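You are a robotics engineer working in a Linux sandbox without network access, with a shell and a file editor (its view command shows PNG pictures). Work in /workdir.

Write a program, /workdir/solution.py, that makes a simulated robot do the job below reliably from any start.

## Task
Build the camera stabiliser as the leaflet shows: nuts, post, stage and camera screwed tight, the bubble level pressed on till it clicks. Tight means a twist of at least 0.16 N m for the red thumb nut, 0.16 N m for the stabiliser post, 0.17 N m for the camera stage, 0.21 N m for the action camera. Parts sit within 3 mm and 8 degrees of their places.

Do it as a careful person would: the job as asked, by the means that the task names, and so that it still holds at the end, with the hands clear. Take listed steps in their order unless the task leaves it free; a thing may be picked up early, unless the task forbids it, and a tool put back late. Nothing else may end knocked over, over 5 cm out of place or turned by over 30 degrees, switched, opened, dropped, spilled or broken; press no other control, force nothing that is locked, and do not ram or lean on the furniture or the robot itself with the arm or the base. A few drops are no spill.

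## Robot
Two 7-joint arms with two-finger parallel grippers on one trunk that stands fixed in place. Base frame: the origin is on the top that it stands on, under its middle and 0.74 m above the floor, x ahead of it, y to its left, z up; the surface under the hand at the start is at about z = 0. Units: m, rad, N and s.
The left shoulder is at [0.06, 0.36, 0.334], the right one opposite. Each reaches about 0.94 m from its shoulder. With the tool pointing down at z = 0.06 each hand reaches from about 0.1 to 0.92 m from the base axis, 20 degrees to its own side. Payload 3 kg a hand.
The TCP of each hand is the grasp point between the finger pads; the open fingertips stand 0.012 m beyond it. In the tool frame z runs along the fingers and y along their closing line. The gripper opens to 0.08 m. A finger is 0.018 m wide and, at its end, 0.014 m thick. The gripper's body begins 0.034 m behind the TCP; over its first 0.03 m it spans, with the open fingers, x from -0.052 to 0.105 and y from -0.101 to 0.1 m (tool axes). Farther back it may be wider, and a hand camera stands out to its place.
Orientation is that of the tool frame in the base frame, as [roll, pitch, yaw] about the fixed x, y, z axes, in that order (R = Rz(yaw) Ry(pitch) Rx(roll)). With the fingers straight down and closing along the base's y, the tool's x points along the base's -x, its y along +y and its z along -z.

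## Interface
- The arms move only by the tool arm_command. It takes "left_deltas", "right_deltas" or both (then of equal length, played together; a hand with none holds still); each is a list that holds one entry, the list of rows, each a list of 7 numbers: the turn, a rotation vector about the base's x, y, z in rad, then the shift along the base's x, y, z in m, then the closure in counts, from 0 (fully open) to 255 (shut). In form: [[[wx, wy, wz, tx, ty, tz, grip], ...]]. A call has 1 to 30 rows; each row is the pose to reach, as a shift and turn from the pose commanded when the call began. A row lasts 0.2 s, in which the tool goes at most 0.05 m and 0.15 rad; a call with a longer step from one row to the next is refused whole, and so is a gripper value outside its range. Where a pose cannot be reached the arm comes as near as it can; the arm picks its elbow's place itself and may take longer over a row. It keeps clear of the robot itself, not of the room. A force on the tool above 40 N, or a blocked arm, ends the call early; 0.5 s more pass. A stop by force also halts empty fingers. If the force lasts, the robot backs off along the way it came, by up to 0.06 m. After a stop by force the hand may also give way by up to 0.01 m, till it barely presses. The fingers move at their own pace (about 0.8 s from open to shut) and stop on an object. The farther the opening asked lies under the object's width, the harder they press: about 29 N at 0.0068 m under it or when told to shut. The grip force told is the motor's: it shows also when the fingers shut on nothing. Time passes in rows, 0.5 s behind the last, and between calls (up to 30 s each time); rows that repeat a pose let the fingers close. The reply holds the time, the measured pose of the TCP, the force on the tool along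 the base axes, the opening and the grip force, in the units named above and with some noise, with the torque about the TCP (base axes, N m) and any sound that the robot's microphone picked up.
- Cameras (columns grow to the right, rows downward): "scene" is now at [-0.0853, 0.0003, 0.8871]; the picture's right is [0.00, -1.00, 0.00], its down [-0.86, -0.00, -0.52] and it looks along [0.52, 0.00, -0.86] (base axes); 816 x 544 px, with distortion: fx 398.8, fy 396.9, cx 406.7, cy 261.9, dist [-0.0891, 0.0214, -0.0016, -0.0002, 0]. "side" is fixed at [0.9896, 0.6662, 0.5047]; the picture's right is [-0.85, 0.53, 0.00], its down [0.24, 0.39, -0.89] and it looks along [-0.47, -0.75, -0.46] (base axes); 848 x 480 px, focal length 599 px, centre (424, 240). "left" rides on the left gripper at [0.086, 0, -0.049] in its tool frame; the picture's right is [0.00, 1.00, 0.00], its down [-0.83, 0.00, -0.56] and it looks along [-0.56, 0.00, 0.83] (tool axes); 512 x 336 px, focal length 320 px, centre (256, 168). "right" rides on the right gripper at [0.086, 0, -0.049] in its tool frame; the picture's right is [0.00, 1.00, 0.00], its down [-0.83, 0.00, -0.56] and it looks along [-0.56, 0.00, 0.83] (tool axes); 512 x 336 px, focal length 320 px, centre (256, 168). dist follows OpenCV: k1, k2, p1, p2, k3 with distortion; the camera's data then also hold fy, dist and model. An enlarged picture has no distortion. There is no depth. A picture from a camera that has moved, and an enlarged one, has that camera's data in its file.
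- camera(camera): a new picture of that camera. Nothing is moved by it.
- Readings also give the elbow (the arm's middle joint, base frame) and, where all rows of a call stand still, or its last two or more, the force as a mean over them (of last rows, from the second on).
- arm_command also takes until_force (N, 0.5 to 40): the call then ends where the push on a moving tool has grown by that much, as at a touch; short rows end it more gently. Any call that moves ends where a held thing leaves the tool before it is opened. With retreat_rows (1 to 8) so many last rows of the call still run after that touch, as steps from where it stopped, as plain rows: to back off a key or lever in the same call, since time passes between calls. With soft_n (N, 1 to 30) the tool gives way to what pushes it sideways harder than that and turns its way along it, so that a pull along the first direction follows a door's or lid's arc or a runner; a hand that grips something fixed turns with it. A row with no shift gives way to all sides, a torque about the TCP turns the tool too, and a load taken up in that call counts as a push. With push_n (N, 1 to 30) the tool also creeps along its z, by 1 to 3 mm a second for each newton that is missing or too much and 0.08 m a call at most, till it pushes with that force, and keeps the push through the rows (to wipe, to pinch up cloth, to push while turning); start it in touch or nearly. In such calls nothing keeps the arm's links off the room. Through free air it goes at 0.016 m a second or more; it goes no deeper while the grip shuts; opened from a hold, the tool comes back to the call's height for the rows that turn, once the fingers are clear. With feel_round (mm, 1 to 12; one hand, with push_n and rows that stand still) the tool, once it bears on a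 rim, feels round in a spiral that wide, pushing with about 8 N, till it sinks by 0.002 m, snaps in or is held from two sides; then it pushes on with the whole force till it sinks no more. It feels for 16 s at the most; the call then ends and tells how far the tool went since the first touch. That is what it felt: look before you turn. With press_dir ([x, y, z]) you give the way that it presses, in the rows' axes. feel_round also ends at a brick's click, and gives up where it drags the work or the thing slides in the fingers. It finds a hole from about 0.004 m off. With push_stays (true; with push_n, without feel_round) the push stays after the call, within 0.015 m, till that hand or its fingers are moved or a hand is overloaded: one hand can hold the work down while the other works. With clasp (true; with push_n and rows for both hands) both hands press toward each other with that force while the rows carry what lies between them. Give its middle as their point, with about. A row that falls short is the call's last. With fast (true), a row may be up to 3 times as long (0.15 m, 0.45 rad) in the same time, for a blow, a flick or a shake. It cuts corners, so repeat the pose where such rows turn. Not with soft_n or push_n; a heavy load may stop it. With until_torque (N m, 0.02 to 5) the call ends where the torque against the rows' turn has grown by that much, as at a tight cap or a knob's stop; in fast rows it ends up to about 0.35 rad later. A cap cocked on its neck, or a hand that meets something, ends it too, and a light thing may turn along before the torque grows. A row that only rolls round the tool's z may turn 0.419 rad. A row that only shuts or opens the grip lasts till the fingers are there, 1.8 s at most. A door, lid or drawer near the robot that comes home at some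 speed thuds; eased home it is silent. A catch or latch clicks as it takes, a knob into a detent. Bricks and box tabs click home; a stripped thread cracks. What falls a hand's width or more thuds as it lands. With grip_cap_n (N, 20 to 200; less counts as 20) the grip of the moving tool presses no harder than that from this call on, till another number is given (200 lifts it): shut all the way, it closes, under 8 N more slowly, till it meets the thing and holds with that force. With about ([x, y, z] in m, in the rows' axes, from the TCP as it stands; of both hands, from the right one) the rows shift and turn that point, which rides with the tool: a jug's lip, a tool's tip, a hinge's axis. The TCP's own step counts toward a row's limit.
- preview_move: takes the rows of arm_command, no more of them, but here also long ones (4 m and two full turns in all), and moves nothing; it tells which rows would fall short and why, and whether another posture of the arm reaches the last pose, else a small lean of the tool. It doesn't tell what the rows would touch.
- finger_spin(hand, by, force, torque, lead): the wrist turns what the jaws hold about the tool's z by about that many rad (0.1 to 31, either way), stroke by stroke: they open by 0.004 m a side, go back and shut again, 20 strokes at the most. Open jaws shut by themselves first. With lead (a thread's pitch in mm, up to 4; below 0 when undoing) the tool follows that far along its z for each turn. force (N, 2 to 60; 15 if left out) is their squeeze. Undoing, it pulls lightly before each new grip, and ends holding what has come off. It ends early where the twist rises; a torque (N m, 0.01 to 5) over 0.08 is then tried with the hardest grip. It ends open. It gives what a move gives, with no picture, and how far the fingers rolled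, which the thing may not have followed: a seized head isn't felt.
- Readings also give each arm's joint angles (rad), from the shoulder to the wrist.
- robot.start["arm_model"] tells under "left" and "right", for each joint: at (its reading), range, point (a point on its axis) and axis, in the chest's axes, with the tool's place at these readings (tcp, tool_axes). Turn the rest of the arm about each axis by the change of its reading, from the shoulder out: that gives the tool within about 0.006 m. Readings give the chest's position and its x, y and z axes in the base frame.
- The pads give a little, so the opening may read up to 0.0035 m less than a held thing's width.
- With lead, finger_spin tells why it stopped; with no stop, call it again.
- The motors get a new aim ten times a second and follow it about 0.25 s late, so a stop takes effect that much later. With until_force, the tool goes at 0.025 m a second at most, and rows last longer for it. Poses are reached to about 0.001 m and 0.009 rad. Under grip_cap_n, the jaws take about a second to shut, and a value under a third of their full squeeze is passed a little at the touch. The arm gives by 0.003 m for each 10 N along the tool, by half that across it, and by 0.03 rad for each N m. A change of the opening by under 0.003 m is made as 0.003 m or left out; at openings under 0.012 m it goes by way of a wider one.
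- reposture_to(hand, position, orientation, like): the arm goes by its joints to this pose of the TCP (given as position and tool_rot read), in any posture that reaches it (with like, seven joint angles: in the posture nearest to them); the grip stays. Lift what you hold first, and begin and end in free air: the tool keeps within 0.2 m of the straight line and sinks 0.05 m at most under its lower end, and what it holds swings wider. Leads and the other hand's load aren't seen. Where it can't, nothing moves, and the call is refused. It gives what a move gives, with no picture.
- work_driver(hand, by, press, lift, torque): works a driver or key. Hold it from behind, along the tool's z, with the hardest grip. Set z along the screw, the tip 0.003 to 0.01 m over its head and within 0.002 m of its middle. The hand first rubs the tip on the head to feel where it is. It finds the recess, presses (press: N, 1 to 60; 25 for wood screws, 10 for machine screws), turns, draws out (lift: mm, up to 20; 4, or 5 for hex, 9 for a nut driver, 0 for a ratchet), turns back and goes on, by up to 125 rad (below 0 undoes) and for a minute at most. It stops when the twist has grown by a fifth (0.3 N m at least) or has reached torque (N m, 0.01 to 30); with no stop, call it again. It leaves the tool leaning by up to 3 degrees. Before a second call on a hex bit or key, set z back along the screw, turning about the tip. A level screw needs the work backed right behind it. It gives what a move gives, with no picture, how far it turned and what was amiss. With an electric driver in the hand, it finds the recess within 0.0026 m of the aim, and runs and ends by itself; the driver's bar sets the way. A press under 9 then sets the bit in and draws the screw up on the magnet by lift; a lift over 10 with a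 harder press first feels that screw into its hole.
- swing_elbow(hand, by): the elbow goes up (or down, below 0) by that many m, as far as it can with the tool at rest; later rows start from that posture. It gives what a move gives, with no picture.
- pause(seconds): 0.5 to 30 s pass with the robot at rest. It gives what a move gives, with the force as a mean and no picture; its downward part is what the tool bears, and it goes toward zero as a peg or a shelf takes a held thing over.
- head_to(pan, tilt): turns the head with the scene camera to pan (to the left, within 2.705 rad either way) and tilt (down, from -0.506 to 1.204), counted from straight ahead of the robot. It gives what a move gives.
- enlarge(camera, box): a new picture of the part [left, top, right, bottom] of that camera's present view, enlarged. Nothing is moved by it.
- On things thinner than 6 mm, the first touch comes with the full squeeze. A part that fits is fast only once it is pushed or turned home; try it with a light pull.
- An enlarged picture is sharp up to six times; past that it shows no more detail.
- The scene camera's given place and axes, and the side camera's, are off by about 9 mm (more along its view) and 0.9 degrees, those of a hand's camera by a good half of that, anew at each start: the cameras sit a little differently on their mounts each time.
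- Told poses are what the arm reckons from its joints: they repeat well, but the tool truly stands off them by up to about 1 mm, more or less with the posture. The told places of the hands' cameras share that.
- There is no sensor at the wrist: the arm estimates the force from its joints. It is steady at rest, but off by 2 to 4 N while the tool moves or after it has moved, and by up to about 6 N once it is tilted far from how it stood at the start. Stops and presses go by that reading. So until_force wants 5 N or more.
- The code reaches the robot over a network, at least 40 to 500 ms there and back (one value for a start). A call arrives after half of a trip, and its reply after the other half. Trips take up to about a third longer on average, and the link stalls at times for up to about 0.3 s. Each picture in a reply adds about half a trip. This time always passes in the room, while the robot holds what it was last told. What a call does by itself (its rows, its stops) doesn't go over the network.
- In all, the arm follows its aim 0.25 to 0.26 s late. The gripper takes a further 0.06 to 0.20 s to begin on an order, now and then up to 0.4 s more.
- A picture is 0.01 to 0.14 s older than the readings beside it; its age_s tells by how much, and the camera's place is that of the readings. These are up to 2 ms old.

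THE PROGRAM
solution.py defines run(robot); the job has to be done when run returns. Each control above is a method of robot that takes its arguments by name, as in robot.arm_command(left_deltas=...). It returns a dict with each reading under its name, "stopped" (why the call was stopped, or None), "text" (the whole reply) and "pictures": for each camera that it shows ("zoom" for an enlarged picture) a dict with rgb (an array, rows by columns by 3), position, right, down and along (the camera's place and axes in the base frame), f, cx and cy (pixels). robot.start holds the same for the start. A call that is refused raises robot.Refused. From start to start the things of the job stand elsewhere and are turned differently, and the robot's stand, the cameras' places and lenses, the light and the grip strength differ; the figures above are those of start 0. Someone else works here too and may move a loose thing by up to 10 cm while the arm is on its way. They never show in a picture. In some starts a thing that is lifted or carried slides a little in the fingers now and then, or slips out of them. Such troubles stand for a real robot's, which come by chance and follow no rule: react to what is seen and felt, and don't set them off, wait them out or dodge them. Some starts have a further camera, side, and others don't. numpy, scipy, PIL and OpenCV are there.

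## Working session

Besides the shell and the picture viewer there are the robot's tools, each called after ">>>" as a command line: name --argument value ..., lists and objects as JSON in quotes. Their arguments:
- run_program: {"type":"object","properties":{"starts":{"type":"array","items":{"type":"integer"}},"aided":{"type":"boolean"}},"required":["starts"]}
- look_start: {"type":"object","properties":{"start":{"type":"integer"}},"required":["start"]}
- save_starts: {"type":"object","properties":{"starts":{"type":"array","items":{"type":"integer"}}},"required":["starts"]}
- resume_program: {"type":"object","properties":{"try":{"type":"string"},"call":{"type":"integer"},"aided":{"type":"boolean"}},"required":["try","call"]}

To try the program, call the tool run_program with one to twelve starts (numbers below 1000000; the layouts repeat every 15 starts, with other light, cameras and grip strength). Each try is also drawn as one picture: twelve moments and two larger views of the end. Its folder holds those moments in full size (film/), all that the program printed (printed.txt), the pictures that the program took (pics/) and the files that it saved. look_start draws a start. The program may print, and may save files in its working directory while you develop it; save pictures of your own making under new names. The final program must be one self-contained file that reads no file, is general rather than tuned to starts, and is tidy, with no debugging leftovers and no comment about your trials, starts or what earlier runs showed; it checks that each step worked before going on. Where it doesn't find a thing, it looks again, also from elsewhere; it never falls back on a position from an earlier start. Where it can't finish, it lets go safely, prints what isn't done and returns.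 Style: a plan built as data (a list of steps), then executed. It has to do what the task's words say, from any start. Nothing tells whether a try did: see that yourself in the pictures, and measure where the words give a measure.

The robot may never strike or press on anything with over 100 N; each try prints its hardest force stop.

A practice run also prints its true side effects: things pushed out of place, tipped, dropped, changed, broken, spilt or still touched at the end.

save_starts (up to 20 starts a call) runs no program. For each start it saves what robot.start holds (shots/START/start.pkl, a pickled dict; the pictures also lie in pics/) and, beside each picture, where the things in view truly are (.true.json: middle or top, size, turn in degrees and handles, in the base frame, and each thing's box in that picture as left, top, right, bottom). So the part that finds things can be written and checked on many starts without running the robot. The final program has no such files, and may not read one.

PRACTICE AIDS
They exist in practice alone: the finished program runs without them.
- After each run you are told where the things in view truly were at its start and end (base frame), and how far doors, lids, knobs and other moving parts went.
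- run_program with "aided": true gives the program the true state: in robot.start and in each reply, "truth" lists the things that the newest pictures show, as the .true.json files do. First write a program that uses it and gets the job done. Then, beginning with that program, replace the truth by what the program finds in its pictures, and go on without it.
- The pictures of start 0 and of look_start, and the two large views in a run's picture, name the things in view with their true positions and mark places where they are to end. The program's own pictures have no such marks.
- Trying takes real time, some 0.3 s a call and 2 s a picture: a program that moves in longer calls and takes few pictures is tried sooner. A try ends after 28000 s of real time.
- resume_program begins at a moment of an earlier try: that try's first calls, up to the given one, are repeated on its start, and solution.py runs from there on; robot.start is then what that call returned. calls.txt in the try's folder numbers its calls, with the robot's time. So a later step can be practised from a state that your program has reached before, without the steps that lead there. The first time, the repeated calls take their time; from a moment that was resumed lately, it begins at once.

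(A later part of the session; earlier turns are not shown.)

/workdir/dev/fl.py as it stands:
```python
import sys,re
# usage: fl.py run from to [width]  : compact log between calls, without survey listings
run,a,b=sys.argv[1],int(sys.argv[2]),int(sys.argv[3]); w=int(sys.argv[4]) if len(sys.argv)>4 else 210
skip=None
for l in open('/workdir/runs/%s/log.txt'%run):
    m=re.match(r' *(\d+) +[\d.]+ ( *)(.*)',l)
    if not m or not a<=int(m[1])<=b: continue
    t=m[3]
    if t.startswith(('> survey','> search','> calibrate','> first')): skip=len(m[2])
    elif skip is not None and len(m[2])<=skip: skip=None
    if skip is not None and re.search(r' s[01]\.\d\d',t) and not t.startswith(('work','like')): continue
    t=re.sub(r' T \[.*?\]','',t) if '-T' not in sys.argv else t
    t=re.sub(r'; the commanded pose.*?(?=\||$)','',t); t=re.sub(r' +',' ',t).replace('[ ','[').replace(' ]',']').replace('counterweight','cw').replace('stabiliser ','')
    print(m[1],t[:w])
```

```bash
cd /workdir; python dev/fl.py 024_start49 298 440 200 | grep -v " work 0" | grep -v "^[0-9]* \. . n[0-9]* g0 " | cut -c1-190
```

```text
298 height -0.1 True red thumb nut [494.7 72.6 52.9] yaw 89.6 tilt 0.0 s0.64 | err [-0.3 -0.4 -0.1] true yaw -23.0 tilt 0 foot foot [494.3 0.7 12.] yaw 89.6 tilt 0.0 s0.00 | err [-0.7 -0.3 -
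298 === STEP 9 screw on a thumb nut wall 1306
298 > fetch 
298 > examine right red thumb nut
303 red thumb nut [337.6 -354.1 3.5] yaw -6.4 tilt 25.5 s0.60 | err [0.1 0.1 -0.1] true yaw -21.0 tilt 25
303 > restage right red thumb nut
303 > grip right red thumb nut 
304 . r n5 g121 p [351.6 -344.9 67.8] yaw -145.2 tilt 20.0 F [0.7, -0.5, 2.5] gap 42.1 gf 0 el 0.65 q 
305 likeness grip 0.71 red thumb nut [337.4 -354.6 3.6] yaw -6.4 tilt 25.5 s0.60 | err [-0.1 -0.3 -0.1] true yaw -21.0 tilt 25
306 . r n1 g121 p [348.6 -347.3 59.1] yaw -145.2 tilt 20.0 F [-0.2, 0.2, 1.5] gap 42.1 gf 0 el 0.64 q 
307 . r n5 g121 _force=8 p [336.5 -355.9 16.5] yaw -145.2 tilt 20.0 F [-2.1, -0.1, 1.5] gap 42.1 gf 0 el 0.62 q 
308 . r n1 g255 p [336.5 -355.9 16.6] yaw -145.2 tilt 20.0 F [-2.1, -0.1, 1.4] gap 27.0 gf 32 el 0.62 q 
308 grasp [335.8 -355.4 16.4] yaw 35.2 tilt 160.0 gap 42 margin 18 cost 1.78 load [5.8 0. 11.7] yaw 48.4 tilt 134.5
309 . r n3 g255 p [335.9 -356.2 36.7] yaw -145.2 tilt 20.0 F [-0.5, 1.1, 0.4] gap 27.0 gf 32 el 0.63 q 
310 . r n2 g255 p [335.7 -356. 71.9] yaw -145.2 tilt 20.0 F [-1.4, -0.2, 2.0] gap 27.0 gf 32 el 0.65 q 
311 likeness measure_load 0.75 red thumb nut [337.9 -354.9 59.9] yaw -6.0 tilt 24.0 s0.60 | err [0.6 0.4 1.3] true yaw -21.0 tilt 25
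311 > lay_down right
312 . r n7 g255 p [531. -183.6 63.6] yaw -175.6 tilt 22.0 F [-1.1, -0.7, 1.5] gap 0.0 gf 25 el 0.57 q stopped in row 7: the held thing left the tool; 
312 FAILED the red thumb nut slipped out of the fingers
312 FAILED the red thumb nut slipped out of the fingers
312 FAILED the red thumb nut slipped out of the fingers
312 > free_hands
313 . r n1 g216 p [530.8 -183.7 63.6] yaw -175.5 tilt 21.9 F [-1.1, -0.2, 0.2] gap 12.0 gf 0 el 0.57 q 
314 . r n3 g216 p [551.3 -181.2 114.7] yaw -175.6 tilt 21.9 F [-1.7, 1.2, 2.0] gap 12.0 gf 0 el 0.58 q 
314 > survey
315 . r n7 g216 p [550.8 -181.4 380.1] yaw -175.5 tilt 21.9 F [0.1, 0.9, 2.3] gap 12.0 gf 0 el 0.64 q 
316 . r repo n1 g0 p [360.3 -619.3 360.] yaw -34.6 tilt 0.1 F [-0.5, 1.3, -0.2] gap 12.0 gf 0 el 0.65 q 
318 === STEP 9 screw on a thumb nut wall 1363
318 > fetch 
318 > examine right red thumb nut
322 red thumb nut [530.5 -210.2 26.3] yaw 1.6 tilt 178.6 s0.66 | err [-0.4 -0.1 0.3] true yaw -120.0 tilt 180
322 > restage right red thumb nut
322 > grip right red thumb nut 
323 . r n4 g121 p [529.3 -211.3 81.7] yaw 107.0 tilt 1.0 F [-0.2, 2.8, 1.8] gap 41.9 gf 0 el 0.61 q 
324 likeness grip 0.80 red thumb nut [530.6 -210.2 26.3] yaw 1.6 tilt 178.6 s0.66 | err [-0.3 -0. 0.3] true yaw -120.0 tilt 180
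325 . r n1 g121 p [529.2 -211. 71.9] yaw 106.9 tilt 0.9 F [0.8, -0.4, 1.1] gap 41.9 gf 0 el 0.60 q 
326 . r n5 g121 _force=8 p [530.2 -210.9 26.7] yaw 106.9 tilt 0.9 F [-1.0, -0.2, 2.2] gap 41.9 gf 0 el 0.58 q 
327 . r n1 g255 p [530.1 -210.9 26.8] yaw 106.9 tilt 0.9 F [-1.1, -0.2, 2.3] gap 26.8 gf 32 el 0.58 q 
327 grasp [530.4 -210.1 26.8] yaw -73.4 tilt 178.8 gap 42 margin 18 cost 0.32 load [-0.6 0. 0.5] yaw -74.7 tilt 1.0
328 . r n3 g255 p [531. -210.9 46.9] yaw 106.9 tilt 1.0 F [0.0, -0.6, 2.7] gap 26.8 gf 31 el 0.59 q 
329 . r n2 g255 p [530.5 -210.7 82.1] yaw 106.9 tilt 0.9 F [0.4, 0.2, 1.9] gap 26.8 gf 32 el 0.61 q 
330 likeness measure_load 0.38 red thumb nut [530.3 -211. 82.6] yaw 1.5 tilt 179.8 s0.66 | err [-0.7 -1. 1.6] true yaw -120.0 tilt 180
330 > lay_down right
331 . r n16 g255 p [530.2 -185.7 61.9] yaw -12.7 tilt 0.6 F [-1.4, 0.4, 3.0] gap 26.8 gf 32 el 0.59 q [0.4 0.4 -0. 2.4 0. 0.4 0.6] 
332 . r n4 g255 _force=8 p [529.8 -185.5 26.7] yaw -12.6 tilt 0.6 F [-1.0, 1.3, 1.9] gap 26.8 gf 32 el 0.57 q 
333 . r n1 g131 p [529.7 -185.5 26.6] yaw -12.6 tilt 0.6 F [-0.6, 1.3, 0.8] gap 39.0 gf 0 el 0.57 q 
334 . r n3 g131 p [530. -185.1 81.4] yaw -12.6 tilt 0.6 F [0.7, -1.3, -0.1] gap 39.0 gf 0 el 0.60 q 
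334 cpu lay_down 14
334 cpu restage 16
334 > examine right red thumb nut
338 red thumb nut [530.4 -186.2 26.3] yaw 1.4 tilt 178.7 s0.65 | err [-0.4 -0.1 0.3] true yaw 120.0 tilt 180
338 > restage right red thumb nut
338 > grip right red thumb nut 
339 . r n4 g121 p [529.5 -186.2 81.5] yaw 105.9 tilt 1.2 F [0.5, 1.1, 0.2] gap 42.1 gf 0 el 0.61 q 
340 likeness grip 0.79 red thumb nut [530.3 -186. 26.3] yaw 1.4 tilt 178.7 s0.65 | err [-0.6 0.1 0.3] true yaw 120.0 tilt 180
341 . r n1 g121 p [529.6 -186.5 71.6] yaw 105.8 tilt 1.2 F [-0.2, 0.5, 2.0] gap 42.1 gf 0 el 0.60 q 
342 . r n5 g121 _force=8 p [529.9 -185.9 26.2] yaw 105.9 tilt 1.1 F [-0.5, -0.3, 1.5] gap 42.1 gf 0 el 0.57 q 
343 . r n1 g255 p [529.9 -185.8 26.3] yaw 105.9 tilt 1.1 F [-0.4, -0.4, 1.7] gap 27.0 gf 32 el 0.57 q 
343 grasp [530.4 -186.1 26.8] yaw -73.6 tilt 178.7 gap 42 margin 18 cost 0.32 load [0.3 -0. -0.] yaw -75.5 tilt 0.8
344 . r n3 g255 p [530. -185.9 46.] yaw 105.9 tilt 1.1 F [-0.7, 0.4, 0.4] gap 27.0 gf 32 el 0.59 q 
345 . r n2 g255 p [529.8 -185.7 81.6] yaw 105.9 tilt 1.2 F [0.9, 1.7, 1.2] gap 27.0 gf 32 el 0.60 q 
346 likeness measure_load 0.33 red thumb nut [530.3 -186.9 82.6] yaw 1.2 tilt 179.8 s0.65 | err [0.3 -0.9 1.6] true yaw 120.0 tilt 180
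346 > lay_down right
347 . r n5 g255 p [530. -183.3 61.7] yaw 75.8 tilt 1.1 F [-0.2, 0.3, 1.3] gap 27.0 gf 32 el 0.60 q 
348 . r n4 g255 _force=8 p [529.8 -184. 26.2] yaw 75.9 tilt 1.1 F [0.8, 1.0, 0.4] gap 27.0 gf 32 el 0.58 q stopped in row 4: F was asked
349 . r n1 g130 p [529.8 -184. 26.1] yaw 75.9 tilt 1.1 F [0.6, 1.2, 0.0] gap 39.0 gf 0 el 0.58 q 
350 . r n3 g130 p [528.7 -182.7 81.1] yaw 75.9 tilt 1.1 F [-0.4, 2.1, 0.5] gap 39.0 gf 0 el 0.61 q 
350 cpu lay_down 14
350 cpu restage 16
350 > examine right red thumb nut
354 red thumb nut [529.6 -184.1 26.2] yaw 0.7 tilt 179.1 s0.67 | err [-0.3 -0.1 0.2] true yaw 90.0 tilt 180
354 > restage right red thumb nut
354 > grip right red thumb nut 
355 . r n7 g121 p [529.3 -184.5 80.8] yaw -44.8 tilt 0.2 F [-1.4, 0.6, 1.1] gap 41.9 gf 0 el 0.61 q 
356 likeness grip 0.78 red thumb nut [530. -184.3 26.3] yaw 0.7 tilt 179.1 s0.67 | err [0.1 -0.4 0.3] true yaw 90.0 tilt 180
357 . r n1 g121 p [529.7 -184.3 70.8] yaw -44.9 tilt 0.2 F [0.7, 2.2, 2.0] gap 41.9 gf 0 el 0.60 q 
358 . r n5 g121 _force=8 p [530.1 -183.8 25.8] yaw -44.9 tilt 0.2 F [0.6, -0.4, 1.5] gap 41.9 gf 0 el 0.57 q 
359 . r n1 g255 p [530.1 -183.8 25.9] yaw -44.4 tilt 0.2 F [1.5, -1.0, 2.0] gap 26.8 gf 32 el 0.58 q 
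359 grasp [529.7 -184.2 25.7] yaw 135.7 tilt 179.7 gap 42 margin 18 cost 0.26 load [-0.3 -0. -0.4] yaw 134.8 tilt 1.1
360 . r n3 g255 p [529.9 -184.5 45.5] yaw -44.4 tilt 0.2 F [1.6, 1.5, 0.6] gap 26.8 gf 32 el 0.59 q 
361 . r n2 g255 p [530.3 -184.6 80.1] yaw -44.4 tilt 0.2 F [0.6, 1.5, 0.1] gap 26.8 gf 32 el 0.60 q 
362 likeness measure_load 0.34 red thumb nut [529.7 -183.9 82.] yaw 0.6 tilt 179.8 s0.67 | err [-1.2 1.1 1.] true yaw 90.0 tilt 180
362 > lay_down right
363 . r n9 g255 p [530.9 -184.2 67.4] yaw -6.0 tilt 0.4 F [-1.4, 0.0, 3.1] gap 0.0 gf 25 el 0.60 q [0.3 0.4 0. 2.4 -0. 0.4 0.5] stopped in row 6: the held thing left the tool; 
363 FAILED the red thumb nut slipped out of the fingers
363 cpu lay_down 14
363 FAILED the red thumb nut slipped out of the fingers
363 cpu restage 16
363 FAILED the red thumb nut slipped out of the fingers
363 cpu fetch 52
363 > free_hands
364 . r n1 g216 p [530.9 -184.2 67.6] yaw -6.0 tilt 0.3 F [-0.9, 0.1, 3.2] gap 12.0 gf 0 el 0.60 q 
365 . r n3 g216 p [531. -184.4 122.8] yaw -6.1 tilt 0.3 F [-1.2, 1.2, 0.5] gap 12.0 gf 0 el 0.62 q 
365 > survey
366 . r n7 g216 p [530.4 -184.7 379.5] yaw -6.0 tilt 0.3 F [-0.2, 0.4, 3.4] gap 12.0 gf 0 el 0.66 q 
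367 . r repo n1 g0 p [361.5 -619.1 359.9] yaw -34.3 tilt 0.0 F [0.8, 1.3, 2.5] gap 12.0 gf 0 el 0.65 q 
369 === STEP 9 screw on a thumb nut wall 1610
369 > fetch 
369 > examine right red thumb nut
373 red thumb nut [531.6 -183.3 26.2] yaw -0.7 tilt 179.2 s0.68 | err [-0.4 0.7 0.2] true yaw 126.0 tilt 180
373 > restage right red thumb nut
373 > grip right red thumb nut 
374 . r n30 g121 p [530.8 -183.6 85.3] yaw 150.4 tilt 0.8 F [0.0, 0.7, 1.7] gap 42.1 gf 0 el 0.60 q [-0.4 0.4 0.7 2.4 -0.6 0.5 -1.9] 
375 . r n14 g121 p [531. -182.7 80.9] yaw -105.4 tilt 0.9 F [-0.7, -0.4, 1.5] gap 42.1 gf 0 el 0.57 q [-0.7 0.6 0.9 2.3 -0.9 0.6 -3.5] 
376 likeness grip 0.85 red thumb nut [531.4 -183.2 26.2] yaw -0.7 tilt 179.2 s0.68 | err [-0.5 0.8 0.2] true yaw 126.0 tilt 180
377 . r n1 g121 p [530.7 -182.4 70.5] yaw -105.5 tilt 0.9 F [-0.8, 0.6, 2.5] gap 42.1 gf 0 el 0.56 q 
378 . r n5 g121 _force=8 p [531.3 -182.6 24.9] yaw -105.5 tilt 0.9 F [-0.5, -0.4, 1.6] gap 42.1 gf 0 el 0.53 q 
379 . r n1 g255 p [531.4 -182.6 25.] yaw -105.5 tilt 0.9 F [-0.4, -0.4, 1.6] gap 27.0 gf 32 el 0.53 q 
379 grasp [531.6 -183.3 25.7] yaw 74.3 tilt 179.3 gap 42 margin 18 cost 0.27 load [-0.5 0. -1.2] yaw 75.2 tilt 0.5
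380 . r n3 g255 p [531.9 -183. 45.5] yaw -105.5 tilt 0.9 F [0.8, -0.3, 1.6] gap 27.0 gf 32 el 0.55 q 
381 . r n2 g255 p [530.9 -182.8 80.4] yaw -105.5 tilt 0.9 F [-0.4, 0.7, 0.3] gap 27.0 gf 32 el 0.57 q 
382 likeness measure_load 0.34 red thumb nut [531.2 -182.4 83.] yaw -0.6 tilt 179.8 s0.68 | err [0.2 1.6 2.] true yaw 126.0 tilt 180
382 > lay_down right
383 . r n20 g255 p [529.8 -183.7 61.1] yaw 104.9 tilt 1.1 F [-0.6, 0.5, 0.8] gap 27.0 gf 31 el 0.59 q [-0.1 0.4 0.5 2.3 -0.5 0.5 -1.1] 
384 . r n4 g255 _force=8 p [529.9 -183.4 25.8] yaw 104.7 tilt 0.9 F [-0.5, 0.3, 1.2] gap 27.0 gf 32 el 0.57 q 
385 . r n1 g130 p [530. -183.5 25.8] yaw 104.7 tilt 0.9 F [-0.5, 0.3, 1.3] gap 39.0 gf 0 el 0.57 q 
386 . r n3 g130 p [530.4 -183.5 81.] yaw 104.7 tilt 0.9 F [-2.3, -0.1, 0.8] gap 39.0 gf 0 el 0.60 q 
386 cpu lay_down 14
386 cpu restage 15
386 > examine right red thumb nut
390 red thumb nut [529.7 -183.7 26.1] yaw 1.7 tilt 179.2 s0.65 | err [-0.3 0.4 0.1] true yaw -24.0 tilt 180
390 > restage right red thumb nut
390 > grip right red thumb nut 
391 . r n2 g121 p [529. -182.9 80.5] yaw 91.6 tilt 0.7 F [-0.8, 1.3, 1.5] gap 41.9 gf 0 el 0.60 q 
392 likeness grip 0.83 red thumb nut [529.8 -183.5 26.2] yaw 1.7 tilt 179.2 s0.65 | err [-0.2 0.6 0.2] true yaw -24.0 tilt 180
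393 . r n1 g121 p [530.3 -182.7 70.3] yaw 91.5 tilt 0.7 F [0.8, 0.9, 2.4] gap 41.9 gf 0 el 0.59 q 
394 . r n5 g121 _force=8 p [530.3 -182.9 25.3] yaw 91.6 tilt 0.6 F [-0.6, 0.4, 0.8] gap 41.9 gf 0 el 0.57 q 
395 . r n1 g255 p [530.2 -183. 25.4] yaw 92.1 tilt 0.7 F [-0.8, 0.9, 1.7] gap 26.8 gf 32 el 0.57 q 
395 grasp [529.7 -183.6 25.6] yaw -88.3 tilt 179.4 gap 42 margin 18 cost 0.27 load [0.5 0. -0.8] yaw -89.6 tilt 1.0
396 . r n3 g255 p [529.9 -183. 45.4] yaw 92.1 tilt 0.7 F [-0.1, 1.3, 1.6] gap 26.8 gf 32 el 0.58 q 
397 . r n2 g255 p [529.9 -183.4 79.7] yaw 92.1 tilt 0.7 F [-0.9, 0.7, -0.2] gap 26.8 gf 32 el 0.60 q 
398 likeness measure_load 0.34 red thumb nut [529.9 -184.6 81.7] yaw 1.6 tilt 179.8 s0.65 | err [-0.1 -0.6 1.7] true yaw -24.0 tilt 180
398 > lay_down right
399 . r n16 g255 p [530.8 -184.8 61.8] yaw -27.9 tilt 0.8 F [-0.7, 0.6, 1.7] gap 26.8 gf 32 el 0.59 q [0.3 0.4 0. 2.4 -0.1 0.4 0.9] 
400 . r n4 g255 _force=8 p [530.2 -185.3 27.3] yaw -28.3 tilt 0.8 F [0.3, 1.2, 1.6] gap 26.8 gf 32 el 0.57 q 
401 . r n1 g131 p [530.2 -185.2 27.3] yaw -28.3 tilt 0.8 F [0.3, 1.1, 1.8] gap 38.7 gf 0 el 0.57 q 
402 . r n3 g131 p [530.9 -184.8 81.8] yaw -28.3 tilt 0.8 F [0.8, 1.6, 0.0] gap 38.7 gf 0 el 0.61 q 
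402 cpu lay_down 15
402 cpu restage 16
402 > examine right red thumb nut
406 red thumb nut [530. -185.1 26.3] yaw 0.6 tilt 178.7 s0.65 | err [-0.9 -0.1 0.3] true yaw -144.0 tilt 180
406 > restage right red thumb nut
406 > grip right red thumb nut 
407 . r n3 g121 p [529.4 -184.9 81.9] yaw 105.6 tilt 1.0 F [0.3, -0.6, 1.8] gap 41.6 gf 0 el 0.60 q 
408 likeness grip 0.78 red thumb nut [530.1 -185. 26.3] yaw 0.6 tilt 178.7 s0.65 | err [-0.8 0. 0.3] true yaw -144.0 tilt 180
409 . r n1 g121 p [530.1 -184.7 71.7] yaw 105.6 tilt 1.0 F [-1.0, -0.2, 3.2] gap 41.6 gf 0 el 0.60 q 
410 . r n5 g121 _force=8 p [530.5 -184.9 27.2] yaw 105.6 tilt 1.0 F [-0.5, 2.2, 0.2] gap 41.6 gf 0 el 0.57 q 
411 . r n1 g255 p [530.5 -184.9 27.3] yaw 105.6 tilt 1.0 F [-0.4, 2.2, 0.4] gap 26.0 gf 32 el 0.57 q 
411 grasp [529.9 -185.1 26.8] yaw -74.4 tilt 178.8 gap 42 margin 18 cost 0.32 load [0. 0. 1.] yaw -74.9 tilt 0.9
412 . r n3 g255 p [530.4 -184.6 47.4] yaw 105.6 tilt 1.0 F [-0.8, 1.2, -0.5] gap 26.0 gf 32 el 0.58 q 
413 . r n2 g255 p [530.3 -185. 82.1] yaw 105.7 tilt 0.9 F [0.8, 1.7, 1.9] gap 26.0 gf 32 el 0.60 q 
414 likeness measure_load 0.33 red thumb nut [530.9 -186.4 82.1] yaw 0.6 tilt 179.8 s0.65 | err [-0. -1.3 1.1] true yaw -145.0 tilt 180
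414 > lay_down right
415 . r n5 g255 p [531.1 -183.7 61.4] yaw 76.0 tilt 0.9 F [-3.0, 1.0, -0.3] gap 26.0 gf 32 el 0.59 q 
416 . r n4 g255 _force=8 p [530.5 -183.4 27.] yaw 76.1 tilt 0.9 F [1.8, -1.4, 1.1] gap 26.0 gf 32 el 0.57 q stopped in row 4: F was asked
417 . r n1 g133 p [530.4 -183.4 27.] yaw 75.6 tilt 1.0 F [1.1, -0.1, 1.0] gap 38.2 gf 0 el 0.57 q 
418 . r n3 g133 p [529.9 -182.6 81.8] yaw 75.6 tilt 1.0 F [-0.8, 0.3, -0.1] gap 38.2 gf 0 el 0.60 q 
418 cpu lay_down 14
418 cpu restage 15
418 > examine right red thumb nut
422 red thumb nut [530.5 -183.9 26.1] yaw 1.1 tilt 179.3 s0.66 | err [-0.5 0.1 0.1] true yaw -175.0 tilt 180
422 > restage right red thumb nut
422 > grip right red thumb nut 
423 . r n30 g121 p [530.1 -183.8 86.] yaw 146.3 tilt 0.7 F [-1.0, 0.5, 1.2] gap 42.1 gf 0 el 0.60 q [-0.3 0.4 0.6 2.4 -0.5 0.5 -1.9] 
424 . r n15 g121 p [530.5 -183.1 81.1] yaw -103.7 tilt 0.8 F [-0.8, 1.6, 1.5] gap 42.1 gf 0 el 0.57 q [-0.6 0.6 0.9 2.3 -0.8 0.6 -3.5] 
425 likeness grip 0.83 red thumb nut [530.3 -183.8 26.2] yaw 1.1 tilt 179.3 s0.66 | err [-0.6 0.1 0.2] true yaw -175.0 tilt 180
426 . r n1 g121 p [530.7 -183.1 70.7] yaw -103.8 tilt 0.8 F [-0.4, -0.6, 1.6] gap 42.1 gf 0 el 0.57 q 
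427 . r n5 g121 _force=8 p [530.8 -183.2 25.5] yaw -103.8 tilt 0.8 F [-0.4, 0.3, 1.8] gap 42.1 gf 0 el 0.54 q 
428 . r n1 g255 p [530.8 -183.3 25.6] yaw -103.8 tilt 0.8 F [-0.4, 0.2, 1.9] gap 26.0 gf 32 el 0.54 q 
428 grasp [530.4 -183.9 25.6] yaw 76.1 tilt 179.4 gap 42 margin 18 cost 0.27 load [-0.6 -0. -0.6] yaw 75.1 tilt 0.7
429 . r n3 g255 p [530.9 -183.7 45.6] yaw -103.8 tilt 0.8 F [0.2, 0.4, -0.4] gap 26.0 gf 32 el 0.55 q 
430 . r n2 g255 p [530.6 -183.3 81.2] yaw -103.8 tilt 0.8 F [1.1, 0.8, -0.4] gap 26.0 gf 31 el 0.57 q 
431 likeness measure_load 0.36 red thumb nut [530.8 -182.8 83.2] yaw 1.1 tilt 179.9 s0.66 | err [-0.2 1.2 1.2] true yaw -175.0 tilt 180
431 > lay_down right
432 . r n28 g255 p [531.3 -183.3 75.7] yaw -157.7 tilt 0.6 F [-0.2, 0.9, 1.9] gap 0.0 gf 24 el 0.58 q [-0.4 0.5 0.7 2.3 -0.7 0.5 -2.7] stopped in row 7: the held thing left the tool; 
432 FAILED the red thumb nut slipped out of the fingers
432 cpu lay_down 15
432 FAILED the red thumb nut slipped out of the fingers
432 cpu restage 16
432 FAILED the red thumb nut slipped out of the fingers
432 cpu fetch 70
432 > free_hands
433 . r n1 g216 p [531.2 -183.2 75.6] yaw -157.6 tilt 0.6 F [0.0, 1.7, 2.5] gap 12.0 gf 0 el 0.58 q 
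434 . r n3 g216 p [530.6 -183.1 130.2] yaw -157.6 tilt 0.7 F [0.0, 2.3, 2.1] gap 12.0 gf 0 el 0.61 q 
434 > survey
435 . r n7 g216 p [530.5 -182.9 381.] yaw -157.6 tilt 0.6 F [-0.7, 0.8, 0.3] gap 12.0 gf 0 el 0.65 q 
436 . r repo n1 g0 p [360.1 -619.7 360.6] yaw -34.5 tilt 0.1 F [-1.0, 0.8, -0.4] gap 12.0 gf 0 el 0.65 q 
438 === STEP 9 screw on a thumb nut wall 1933
438 > fetch 
438 > examine right red thumb nut
```

```bash
cd /workdir; grep -E "STEP|FAILED" runs/024_start45/log.txt | cut -c1-150 | uniq | tail -22; a=$(grep "STEP 13" runs/024_start45/log.txt | head -1 | awk '{print $1}'); b=$(grep "STEP 16" runs/024_start45/log.txt | head -1 | awk '{print $1}');  python dev/fl.py 024_start45 $a $b 230 | grep -v " work 0" | grep -v "^[0-9]* \. . n[0-9]* g0 " | cut -c1-220 | head -120
```

```text
   83  155.6   FAILED the two views of the large counterweight do not agree
   89  162.7  === STEP 4 put on a large counterweight wall 315
  126  238.7  === STEP 5 put on a large counterweight wall 462
  150  284.7  === STEP 6 put on a small counterweight wall 538
  172  313.2  === STEP 7 put on a small counterweight wall 588
  192  349.1  === STEP 8 screw on a thumb nut wall 670
  279  508.3  === STEP 9 screw on a thumb nut wall 1305
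  396  718.2  === STEP 10 make room round the foot wall 1973
  414  751.6  === STEP 11 screw on the post wall 2021
  500  909.2  === STEP 12 put on the bearing ring wall 2367
  539  972.7  === STEP 13 put on the handle wall 2482
  561 1039.1  === STEP 14 point the handle ahead wall 2630
  571 1066.7  === STEP 15 put on the collar wall 2685
  626 1178.8  === STEP 15 put on the collar wall 2866
  662 1256.0  === STEP 15 put on the collar wall 3004
  674 1282.8  === STEP 16 screw on the stage wall 3058
  730 1435.7  === STEP 17 screw on the camera wall 3477
  831 1646.2  === STEP 18 press on the bubble level wall 3953
  854 1692.5    FAILED the bubble level does not lie in the fingers as it should
  854 1692.5   FAILED the bubble level does not lie in the fingers as it should
  863 1707.9  === STEP 18 press on the bubble level wall 4046
  909 1780.0  === STEP 19 take the hands away wall 4166
539 height -0.2 True bearing ring [496.8 2.5 139.8] yaw 3.3 tilt 0.0 s0.65 | err [-0.2 0.5 0.8] true yaw -73.0 tilt 0 foot foot [496.8 2.6 12.] yaw 3.3 tilt 0.0 s0.00 | err [-0.2 0.6 -0.1] true yaw 90.0 tilt 0
539 cpu sight 10
539 === STEP 13 put on the handle wall 2482
539 > fetch 
539 > examine left gimbal handle
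543 gimbal handle [409.7 248.1 72.] yaw -146.7 tilt 0.0 s0.47 | err [0.4 -0.1 -0.] true yaw -147.0 tilt 0
543 > grip left gimbal handle 
544 . l n3 g108 p [409.7 247.9 143.1] yaw -102.0 tilt 0.1 F [-1.0, 1.0, 0.1] gap 45.6 gf 0 el 0.66 q stops so far: 1
545 likeness grip 0.33 gimbal handle [409.4 248.6 72.1] yaw -147.9 tilt 0.0 s0.47 | err [0.6 0.7 0.1] true yaw -147.0 tilt 0
546 . l n1 g108 p [409.4 247.8 133.2] yaw -102.9 tilt 0.1 F [-1.0, -0.2, 0.8] gap 45.6 gf 0 el 0.66 q stops so far: 1
547 . l n5 g108 _force=8 p [409.4 247.8 88.1] yaw -102.9 tilt 0.1 F [-0.5, 0.5, 2.0] gap 45.6 gf 0 el 0.64 q stops so far: 1
548 . l n1 g255 p [409.5 248.2 88.1] yaw -102.9 tilt 0.1 F [-0.3, 0.4, 1.4] gap 31.2 gf 38 el 0.64 q stops so far: 1
548 grasp [409.7 248.1 88.] yaw 78.3 tilt 180.0 gap 46 margin 10 cost 0.49 load [0.4 0. 16.] yaw -135.0 tilt 179.9
549 . l n3 g255 p [409.6 248.2 108.1] yaw -102.9 tilt 0.1 F [-0.3, 0.8, -0.3] gap 31.2 gf 38 el 0.65 q stops so far: 1
550 . l n2 g255 p [409.4 248.2 142.9] yaw -102.9 tilt 0.1 F [-0.7, 0.4, -1.3] gap 31.2 gf 37 el 0.66 q stops so far: 1
551 . l n26 g255 p [496.9 2.6 249.9] yaw 47.9 tilt 0.1 F [-0.2, 0.8, 0.3] gap 31.2 gf 38 el 0.64 q [0.4 0.1 0.3 2.1 -0.1 0.9 1.6] stops so far: 1
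551 > thread_on left 
551 > line_up left 
552 likeness measure_load 0.52 gimbal handle [496.7 1.9 236.4] yaw -0.7 tilt 2.2 s0.47 | err [-0.9 0. 2.3] true yaw 1.0 tilt 1
553 . l n1 g255 p [497.2 2.8 247.6] yaw 47.9 tilt 1.8 F [-0.2, 1.1, 0.3] gap 31.2 gf 38 el 0.63 q stops so far: 1
554 likeness measure_load 0.51 gimbal handle [496. 2.1 234.2] yaw -0.6 tilt 0.5 s0.47 | err [-1.1 0.1 2.2] true yaw 1.0 tilt 1
554 tip [496.2 2.6 189.] home [497.1 3.2 161.6] yaw -132.1 tilt 177.9 load [0.7 -0.1 13.6] yaw -131.4 tilt 177.9 foot [495.9 2.3 12.] yaw -90.4 tilt 0.0
554 cpu line_up 20
555 . l n5 g255 p [497.1 2.6 205.2] yaw 47.8 tilt 2.1 F [-1.0, 0.2, 0.4] gap 31.2 gf 38 el 0.62 q stops so far: 1
556 . l n4 g255 p [496.9 3. 205.6] yaw 47.8 tilt 2.1 F [-0.9, 0.1, 0.6] gap 31.2 gf 38 el 0.62 q stops so far: 1
557 . l n9 g255 _force=8 p [497. 2.7 163.3] yaw 47.9 tilt 2.1 F [-0.7, 0.7, 1.8] gap 31.2 gf 38 el 0.61 q [0.4 0.3 0.3 2.1 -0.1 0.7 1.6] stops so far: 1 | stopped in row 9: F was asked
557 cpu thread_on 20
558 . l n1 g117 p [497. 2.7 163.2] yaw 47.9 tilt 2.1 F [-0.5, 1.1, 1.1] gap 43.2 gf 0 el 0.61 q stops so far: 1
559 . l n3 g117 p [499.1 3.4 218.9] yaw 47.9 tilt 2.1 F [-0.3, -0.2, -0.3] gap 43.2 gf 0 el 0.63 q stops so far: 1
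559 > sight left gimbal handle
561 height 1.8 True gimbal handle [496.4 1.8 149.8] yaw 1.1 tilt 0.0 s0.45 | err [-1.1 -2.2 3.8] true yaw 1.0 tilt 4 foot foot [496.5 1.6 12.] yaw -90.3 tilt 0.0 s0.00 | err [-0.5 -0.4 -0.1] true yaw 90.0 tilt 0
561 cpu sight 14
561 === STEP 14 point the handle ahead wall 2630
561 > take_hold left gimbal handle
561 > grip left gimbal handle 
562 . l n4 g108 p [496.2 1.4 218.5] yaw 46.1 tilt 0.1 F [-0.9, -0.4, -0.3] gap 46.0 gf 0 el 0.63 q stops so far: 1
563 likeness grip 0.34 gimbal handle [496.6 2.6 148.] yaw -0.2 tilt 0.0 s0.45 | err [-1.6 -1.4 2.] true yaw 1.0 tilt 4
564 . l n1 g108 p [496.2 2.3 209.6] yaw 44.6 tilt 0.1 F [-0.4, 0.5, 0.0] gap 46.0 gf 0 el 0.63 q stops so far: 1
565 . l n5 g108 _force=8 p [496.8 2.7 163.9] yaw 44.6 tilt 0.1 F [-0.9, -0.1, 0.6] gap 46.0 gf 0 el 0.61 q stops so far: 1
566 . l n1 g255 p [496.8 2.6 163.9] yaw 44.6 tilt 0.1 F [-1.0, 0.1, 0.6] gap 31.2 gf 39 el 0.61 q stops so far: 1
566 grasp [496.5 1.6 164.] yaw -133.9 tilt 180.0 gap 46 margin 10 cost 0.49 load [0.2 0. 15.9] yaw -135.1 tilt 179.9
567 . l n12 g255 torque=0.3 p [496.6 2.4 163.8] yaw -47.0 tilt 0.2 F [1.6, -0.2, 0.5] gap 31.2 gf 38 el 0.61 q [0.2 0.3 0.5 2.2 -0.3 0.7 0.] stops so far: 1
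568 . l n1 g117 p [496.6 2.5 163.8] yaw -47.0 tilt 0.2 F [0.5, 1.0, 0.5] gap 43.2 gf 0 el 0.61 q stops so far: 1
569 . l n3 g117 p [496.1 2.7 219.3] yaw -46.9 tilt 0.2 F [-0.4, -0.1, -0.1] gap 43.2 gf 0 el 0.63 q stops so far: 1
569 > sight left gimbal handle
571 height 1.8 True gimbal handle [495.6 2.4 149.8] yaw -91.2 tilt 0.0 s0.43 | err [-2.4 -0. 3.8] true yaw -91.0 tilt 4 foot foot [495.5 2.4 12.] yaw -90.5 tilt 0.0 s0.00 | err [-1.5 0.4 -0.1] true yaw 90.0 tilt 0
571 cpu sight 13
571 === STEP 15 put on the collar wall 2685
571 > fetch 
571 > examine left top collar
575 top collar [641. 302. 12.] yaw -179.7 tilt 0.0 s0.53 | err [-0. 0. -0.5] true yaw -47.0 tilt 0
575 > grip left top collar 
576 . l n7 g127 p [641.6 302.5 81.1] yaw -134.7 tilt 0.1 F [0.2, 0.8, 0.5] gap 40.0 gf 0 el 0.55 q stops so far: 1
577 likeness grip 0.73 top collar [640.9 301.7 12.1] yaw -179.7 tilt 0.0 s0.53 | err [-0.1 -0.3 -0.4] true yaw -47.0 tilt 0
578 . l n1 g127 p [640.7 301.1 71.5] yaw -134.7 tilt 0.1 F [0.4, 0.1, 1.0] gap 40.0 gf 0 el 0.55 q stops so far: 1
579 . l n5 g127 _force=8 p [641.1 301.2 26.] yaw -134.7 tilt 0.1 F [-0.1, -0.6, 0.3] gap 40.0 gf 0 el 0.52 q stops so far: 1
580 . l n1 g255 p [641.1 301.2 26.] yaw -134.7 tilt 0.1 F [0.0, -0.6, 0.4] gap 24.8 gf 38 el 0.52 q stops so far: 1
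580 grasp [641. 302. 26.] yaw 45.3 tilt 180.0 gap 40 margin 18 cost 0.26 load [0.3 0. 13.9] yaw -135.0 tilt 179.9
581 . l n3 g255 p [641.1 301.3 45.8] yaw -134.7 tilt 0.1 F [-0.3, 0.5, -0.4] gap 24.8 gf 38 el 0.53 q stops so far: 1
582 . l n2 g255 p [640.8 301.4 81.5] yaw -134.7 tilt 0.1 F [-1.7, -0.6, -0.1] gap 24.8 gf 38 el 0.55 q stops so far: 1
583 . l n13 g255 p [495.8 2.3 247.9] yaw -46.0 tilt 0.1 F [-0.5, -0.6, -0.5] gap 24.8 gf 38 el 0.63 q [-0. 0.2 0.7 2.1 -0.2 0.9 -0.] stops so far: 1
583 > thread_on left 
583 > line_up left 
584 likeness measure_load 0.77 top collar [494.7 3.3 235.6] yaw -91.0 tilt 0.1 s0.53 | err [-0.3 0.3 2.1] true yaw 41.0 tilt 0
585 . l n1 g255 p [497.6 1. 246.4] yaw -46.0 tilt 0.2 F [-0.8, -0.1, 0.5] gap 24.8 gf 38 el 0.63 q stops so far: 1
586 likeness measure_load 0.78 top collar [496. 2.9 234.5] yaw -91.0 tilt 0.4 s0.53 | err [-1. 0.9 2.] true yaw 41.0 tilt 0
586 tip [496.5 2.6 189.] home [497.7 1. 179.9] yaw 134.0 tilt 179.8 load [2.1 0.2 11.9] yaw -135.0 tilt 179.8 foot [496.5 2.7 12.] yaw -91.3 tilt 0.0
587 . l n5 g255 p [497.9 1.1 203.9] yaw -46.0 tilt 0.5 F [0.2, -0.4, 0.0] gap 24.8 gf 38 el 0.62 q stops so far: 1
588 . l n5 g255 _force=8 p [497.1 1.4 181.8] yaw -46.0 tilt 0.5 F [-1.3, 1.0, 1.6] gap 24.8 gf 38 el 0.61 q stops so far: 1 | stopped in row 5: F was asked
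589 . l n1 g137 p [498.4 1.3 181.7] yaw -46.0 tilt 0.4 F [-0.8, 0.4, 0.8] gap 36.8 gf 0 el 0.61 q stops so far: 1
590 . l n3 g137 p [497.5 1.4 236.8] yaw -46.0 tilt 0.5 F [-0.5, -0.2, -0.9] gap 36.8 gf 0 el 0.63 q stops so far: 1
590 > sight left top collar
592 height 2.8 True top collar [495.6 2.5 170.8] yaw -90.5 tilt 0.0 s0.53 | err [-1.4 0.5 2.3] true yaw 41.0 tilt 4 foot foot [495.8 2.6 12.] yaw -90.5 tilt 0.0 s0.00 | err [-1.2 0.6 -0.1] true yaw 90.0 tilt 0
592 cpu sight 10
592 > take_hold left top collar
592 > grip left top collar 
593 . l n3 g127 p [495.4 2.4 239.9] yaw -0.6 tilt 0.1 F [-0.1, -0.6, 0.0] gap 40.0 gf 0 el 0.63 q stops so far: 1
594 likeness grip 0.73 top collar [494.7 2.6 170.8] yaw -90.5 tilt 0.0 s0.53 | err [-2.3 0.6 2.3] true yaw 41.0 tilt 4
595 . l n1 g127 p [494.6 2.2 229.9] yaw -0.6 tilt 0.0 F [-0.6, 0.4, 0.6] gap 40.0 gf 0 el 0.63 q stops so far: 1
596 . l n5 g127 _force=8 p [495.3 2.7 184.3] yaw -0.6 tilt 0.1 F [-0.4, 0.0, 1.1] gap 40.0 gf 0 el 0.62 q stops so far: 1
597 . l n1 g255 p [495. 2.8 185.2] yaw -0.6 tilt 0.0 F [-0.1, -0.4, 1.9] gap 24.0 gf 38 el 0.62 q stops so far: 1
597 grasp [495.6 2.5 184.8] yaw 179.5 tilt 180.0 gap 40 margin 4 cost 0.96 load [0.3 0. 14.4] yaw -90.1 tilt 180.0
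598 . l n1 g255 _force=16 p [495.3 2.7 184.9] yaw -0.6 tilt 0.0 F [-1.0, 0.8, 7.3] gap 24.0 gf 38 el 0.62 q stops so far: 1
599 . l n1 g140 p [495.3 2.8 184.9] yaw -0.6 tilt 0.1 F [-0.3, 0.0, 0.6] gap 36.0 gf 0 el 0.62 q stops so far: 1
600 . l n3 g140 p [494.6 2.6 236.7] yaw -0.6 tilt 0.1 F [-0.7, 0.8, 0.0] gap 36.0 gf 0 el 0.63 q stops so far: 1
600 > sight left top collar
602 height 3.1 True top collar [495.6 2.4 171.1] yaw -90.5 tilt 0.0 s0.55 | err [-1.4 0.4 2.6] true yaw 33.0 tilt 4 foot foot [495.8 2.3 12.] yaw -90.5 tilt 0.0 s0.00 | err [-1.2 0.3 -0.1] true yaw 90.0 tilt 0
602 cpu sight 11
602 > take_hold left top collar
602 > grip left top collar 
603 . l n3 g127 p [496. 2.4 239.8] yaw -0.6 tilt 0.1 F [0.0, 0.6, 1.3] gap 40.0 gf 0 el 0.63 q stops so far: 1
604 likeness grip 0.75 top collar [494.2 2.8 171.1] yaw -90.5 tilt 0.0 s0.55 | err [-2.8 0.8 2.6] true yaw 33.0 tilt 4
605 . l n1 g127 p [494.3 2.6 230.4] yaw -0.6 tilt 0.1 F [-0.4, 1.0, 1.5] gap 40.0 gf 0 el 0.63 q stops so far: 1
606 . l n5 g127 _force=8 p [493.9 3. 185.2] yaw -0.6 tilt 0.1 F [-1.5, -0.7, 0.4] gap 40.0 gf 0 el 0.62 q stops so far: 1
607 . l n1 g255 p [494. 2.9 185.4] yaw -0.6 tilt 0.1 F [-1.4, -1.1, 0.9] gap 24.0 gf 38 el 0.62 q stops so far: 1
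607 grasp [495.6 2.4 185.1] yaw 179.5 tilt 180.0 gap 40 margin 4 cost 0.96 load [-0.2 0. 14.3] yaw -90.1 tilt 179.9
608 . l n2 g255 _force=16 p [494.2 2.7 184.7] yaw -0.6 tilt 0.2 F [-2.0, 0.1, 5.2] gap 24.0 gf 38 el 0.62 q stops so far: 1
609 . l n1 g140 p [494.1 2.8 184.5] yaw -0.6 tilt 0.1 F [-1.6, -0.4, 0.2] gap 36.0 gf 0 el 0.62 q stops so far: 1
610 . l n3 g140 p [494.2 2.9 236.9] yaw -0.6 tilt 0.1 F [-0.7, -0.3, -0.1] gap 36.0 gf 0 el 0.63 q stops so far: 1
610 > sight left top collar
612 height 2.9 True top collar [495.5 2.6 170.9] yaw -90.5 tilt 0.0 s0.50 | err [-1.5 -0.4 2.4] true yaw 34.0 tilt 4 foot foot [495.7 2.5 12.] yaw -90.5 tilt 0.0 s0.00 | err [-1.3 0.5 -0.1] true yaw 90.0 tilt 0
612 cpu sight 11
612 > take_hold left top collar
612 > grip left top collar 
613 . l n3 g127 p [496.1 2.9 239.9] yaw -0.6 tilt 0.1 F [-0.2, 1.0, -0.1] gap 40.0 gf 0 el 0.63 q stops so far: 1
614 likeness grip 0.75 top collar [494.3 2.9 170.9] yaw -90.5 tilt 0.0 s0.50 | err [-2.7 -0.1 2.4] true yaw 34.0 tilt 4
615 . l n1 g127 p [493.9 2.4 230.1] yaw -0.6 tilt 0.1 F [-0.5, 0.0, 0.3] gap 40.0 gf 0 el 0.63 q stops so far: 1
616 . l n5 g127 _force=8 p [494.7 2.9 184.8] yaw -0.5 tilt 0.1 F [-0.2, 1.3, 1.1] gap 40.0 gf 0 el 0.62 q stops so far: 1
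617 . l n1 g255 p [494.7 2.8 185.] yaw -0.5 tilt 0.1 F [-0.3, 1.0, 1.4] gap 24.0 gf 38 el 0.62 q stops so far: 1
617 grasp [495.5 2.6 184.9] yaw 179.5 tilt 180.0 gap 40 margin 4 cost 0.96 load [0.4 0. 14.1] yaw -90.0 tilt 179.9
618 . l n1 g255 _force=16 p [494.8 2.8 184.3] yaw -0.5 tilt 0.2 F [-1.7, 1.7, 5.7] gap 24.0 gf 37 el 0.62 q stops so far: 1
619 . l n1 g140 p [494.7 2.9 184.3] yaw -0.5 tilt 0.1 F [-0.8, 1.4, 0.2] gap 36.0 gf 0 el 0.62 q stops so far: 1
620 . l n3 g140 p [494.1 2.6 236.9] yaw -0.5 tilt 0.1 F [-1.3, -0.5, 0.9] gap 36.0 gf 0 el 0.63 q stops so far: 1
620 > free_hands
621 . l n1 g102 p [494.2 2.6 236.8] yaw -0.5 tilt 0.1 F [-1.3, -0.5, 1.2] gap 48.0 gf 0 el 0.63 q stops so far: 1
622 . l n3 g102 p [494.4 3.2 292.3] yaw -0.5 tilt 0.1 F [-0.9, 0.3, -0.4] gap 48.0 gf 0 el 0.64 q stops so far: 1
622 > survey
623 . l n3 g102 p [494.5 2.7 380.4] yaw -0.5 tilt 0.1 F [0.2, -0.2, -0.3] gap 48.0 gf 0 el 0.65 q stops so far: 1
624 . l repo n1 g0 p [359.2 620.2 359.5] yaw 34.4 tilt 0.0 F [-0.8, -0.4, 0.6] gap 48.0 gf 0 el 0.65 q stops so far: 1
626 === STEP 15 put on the collar wall 2866
```

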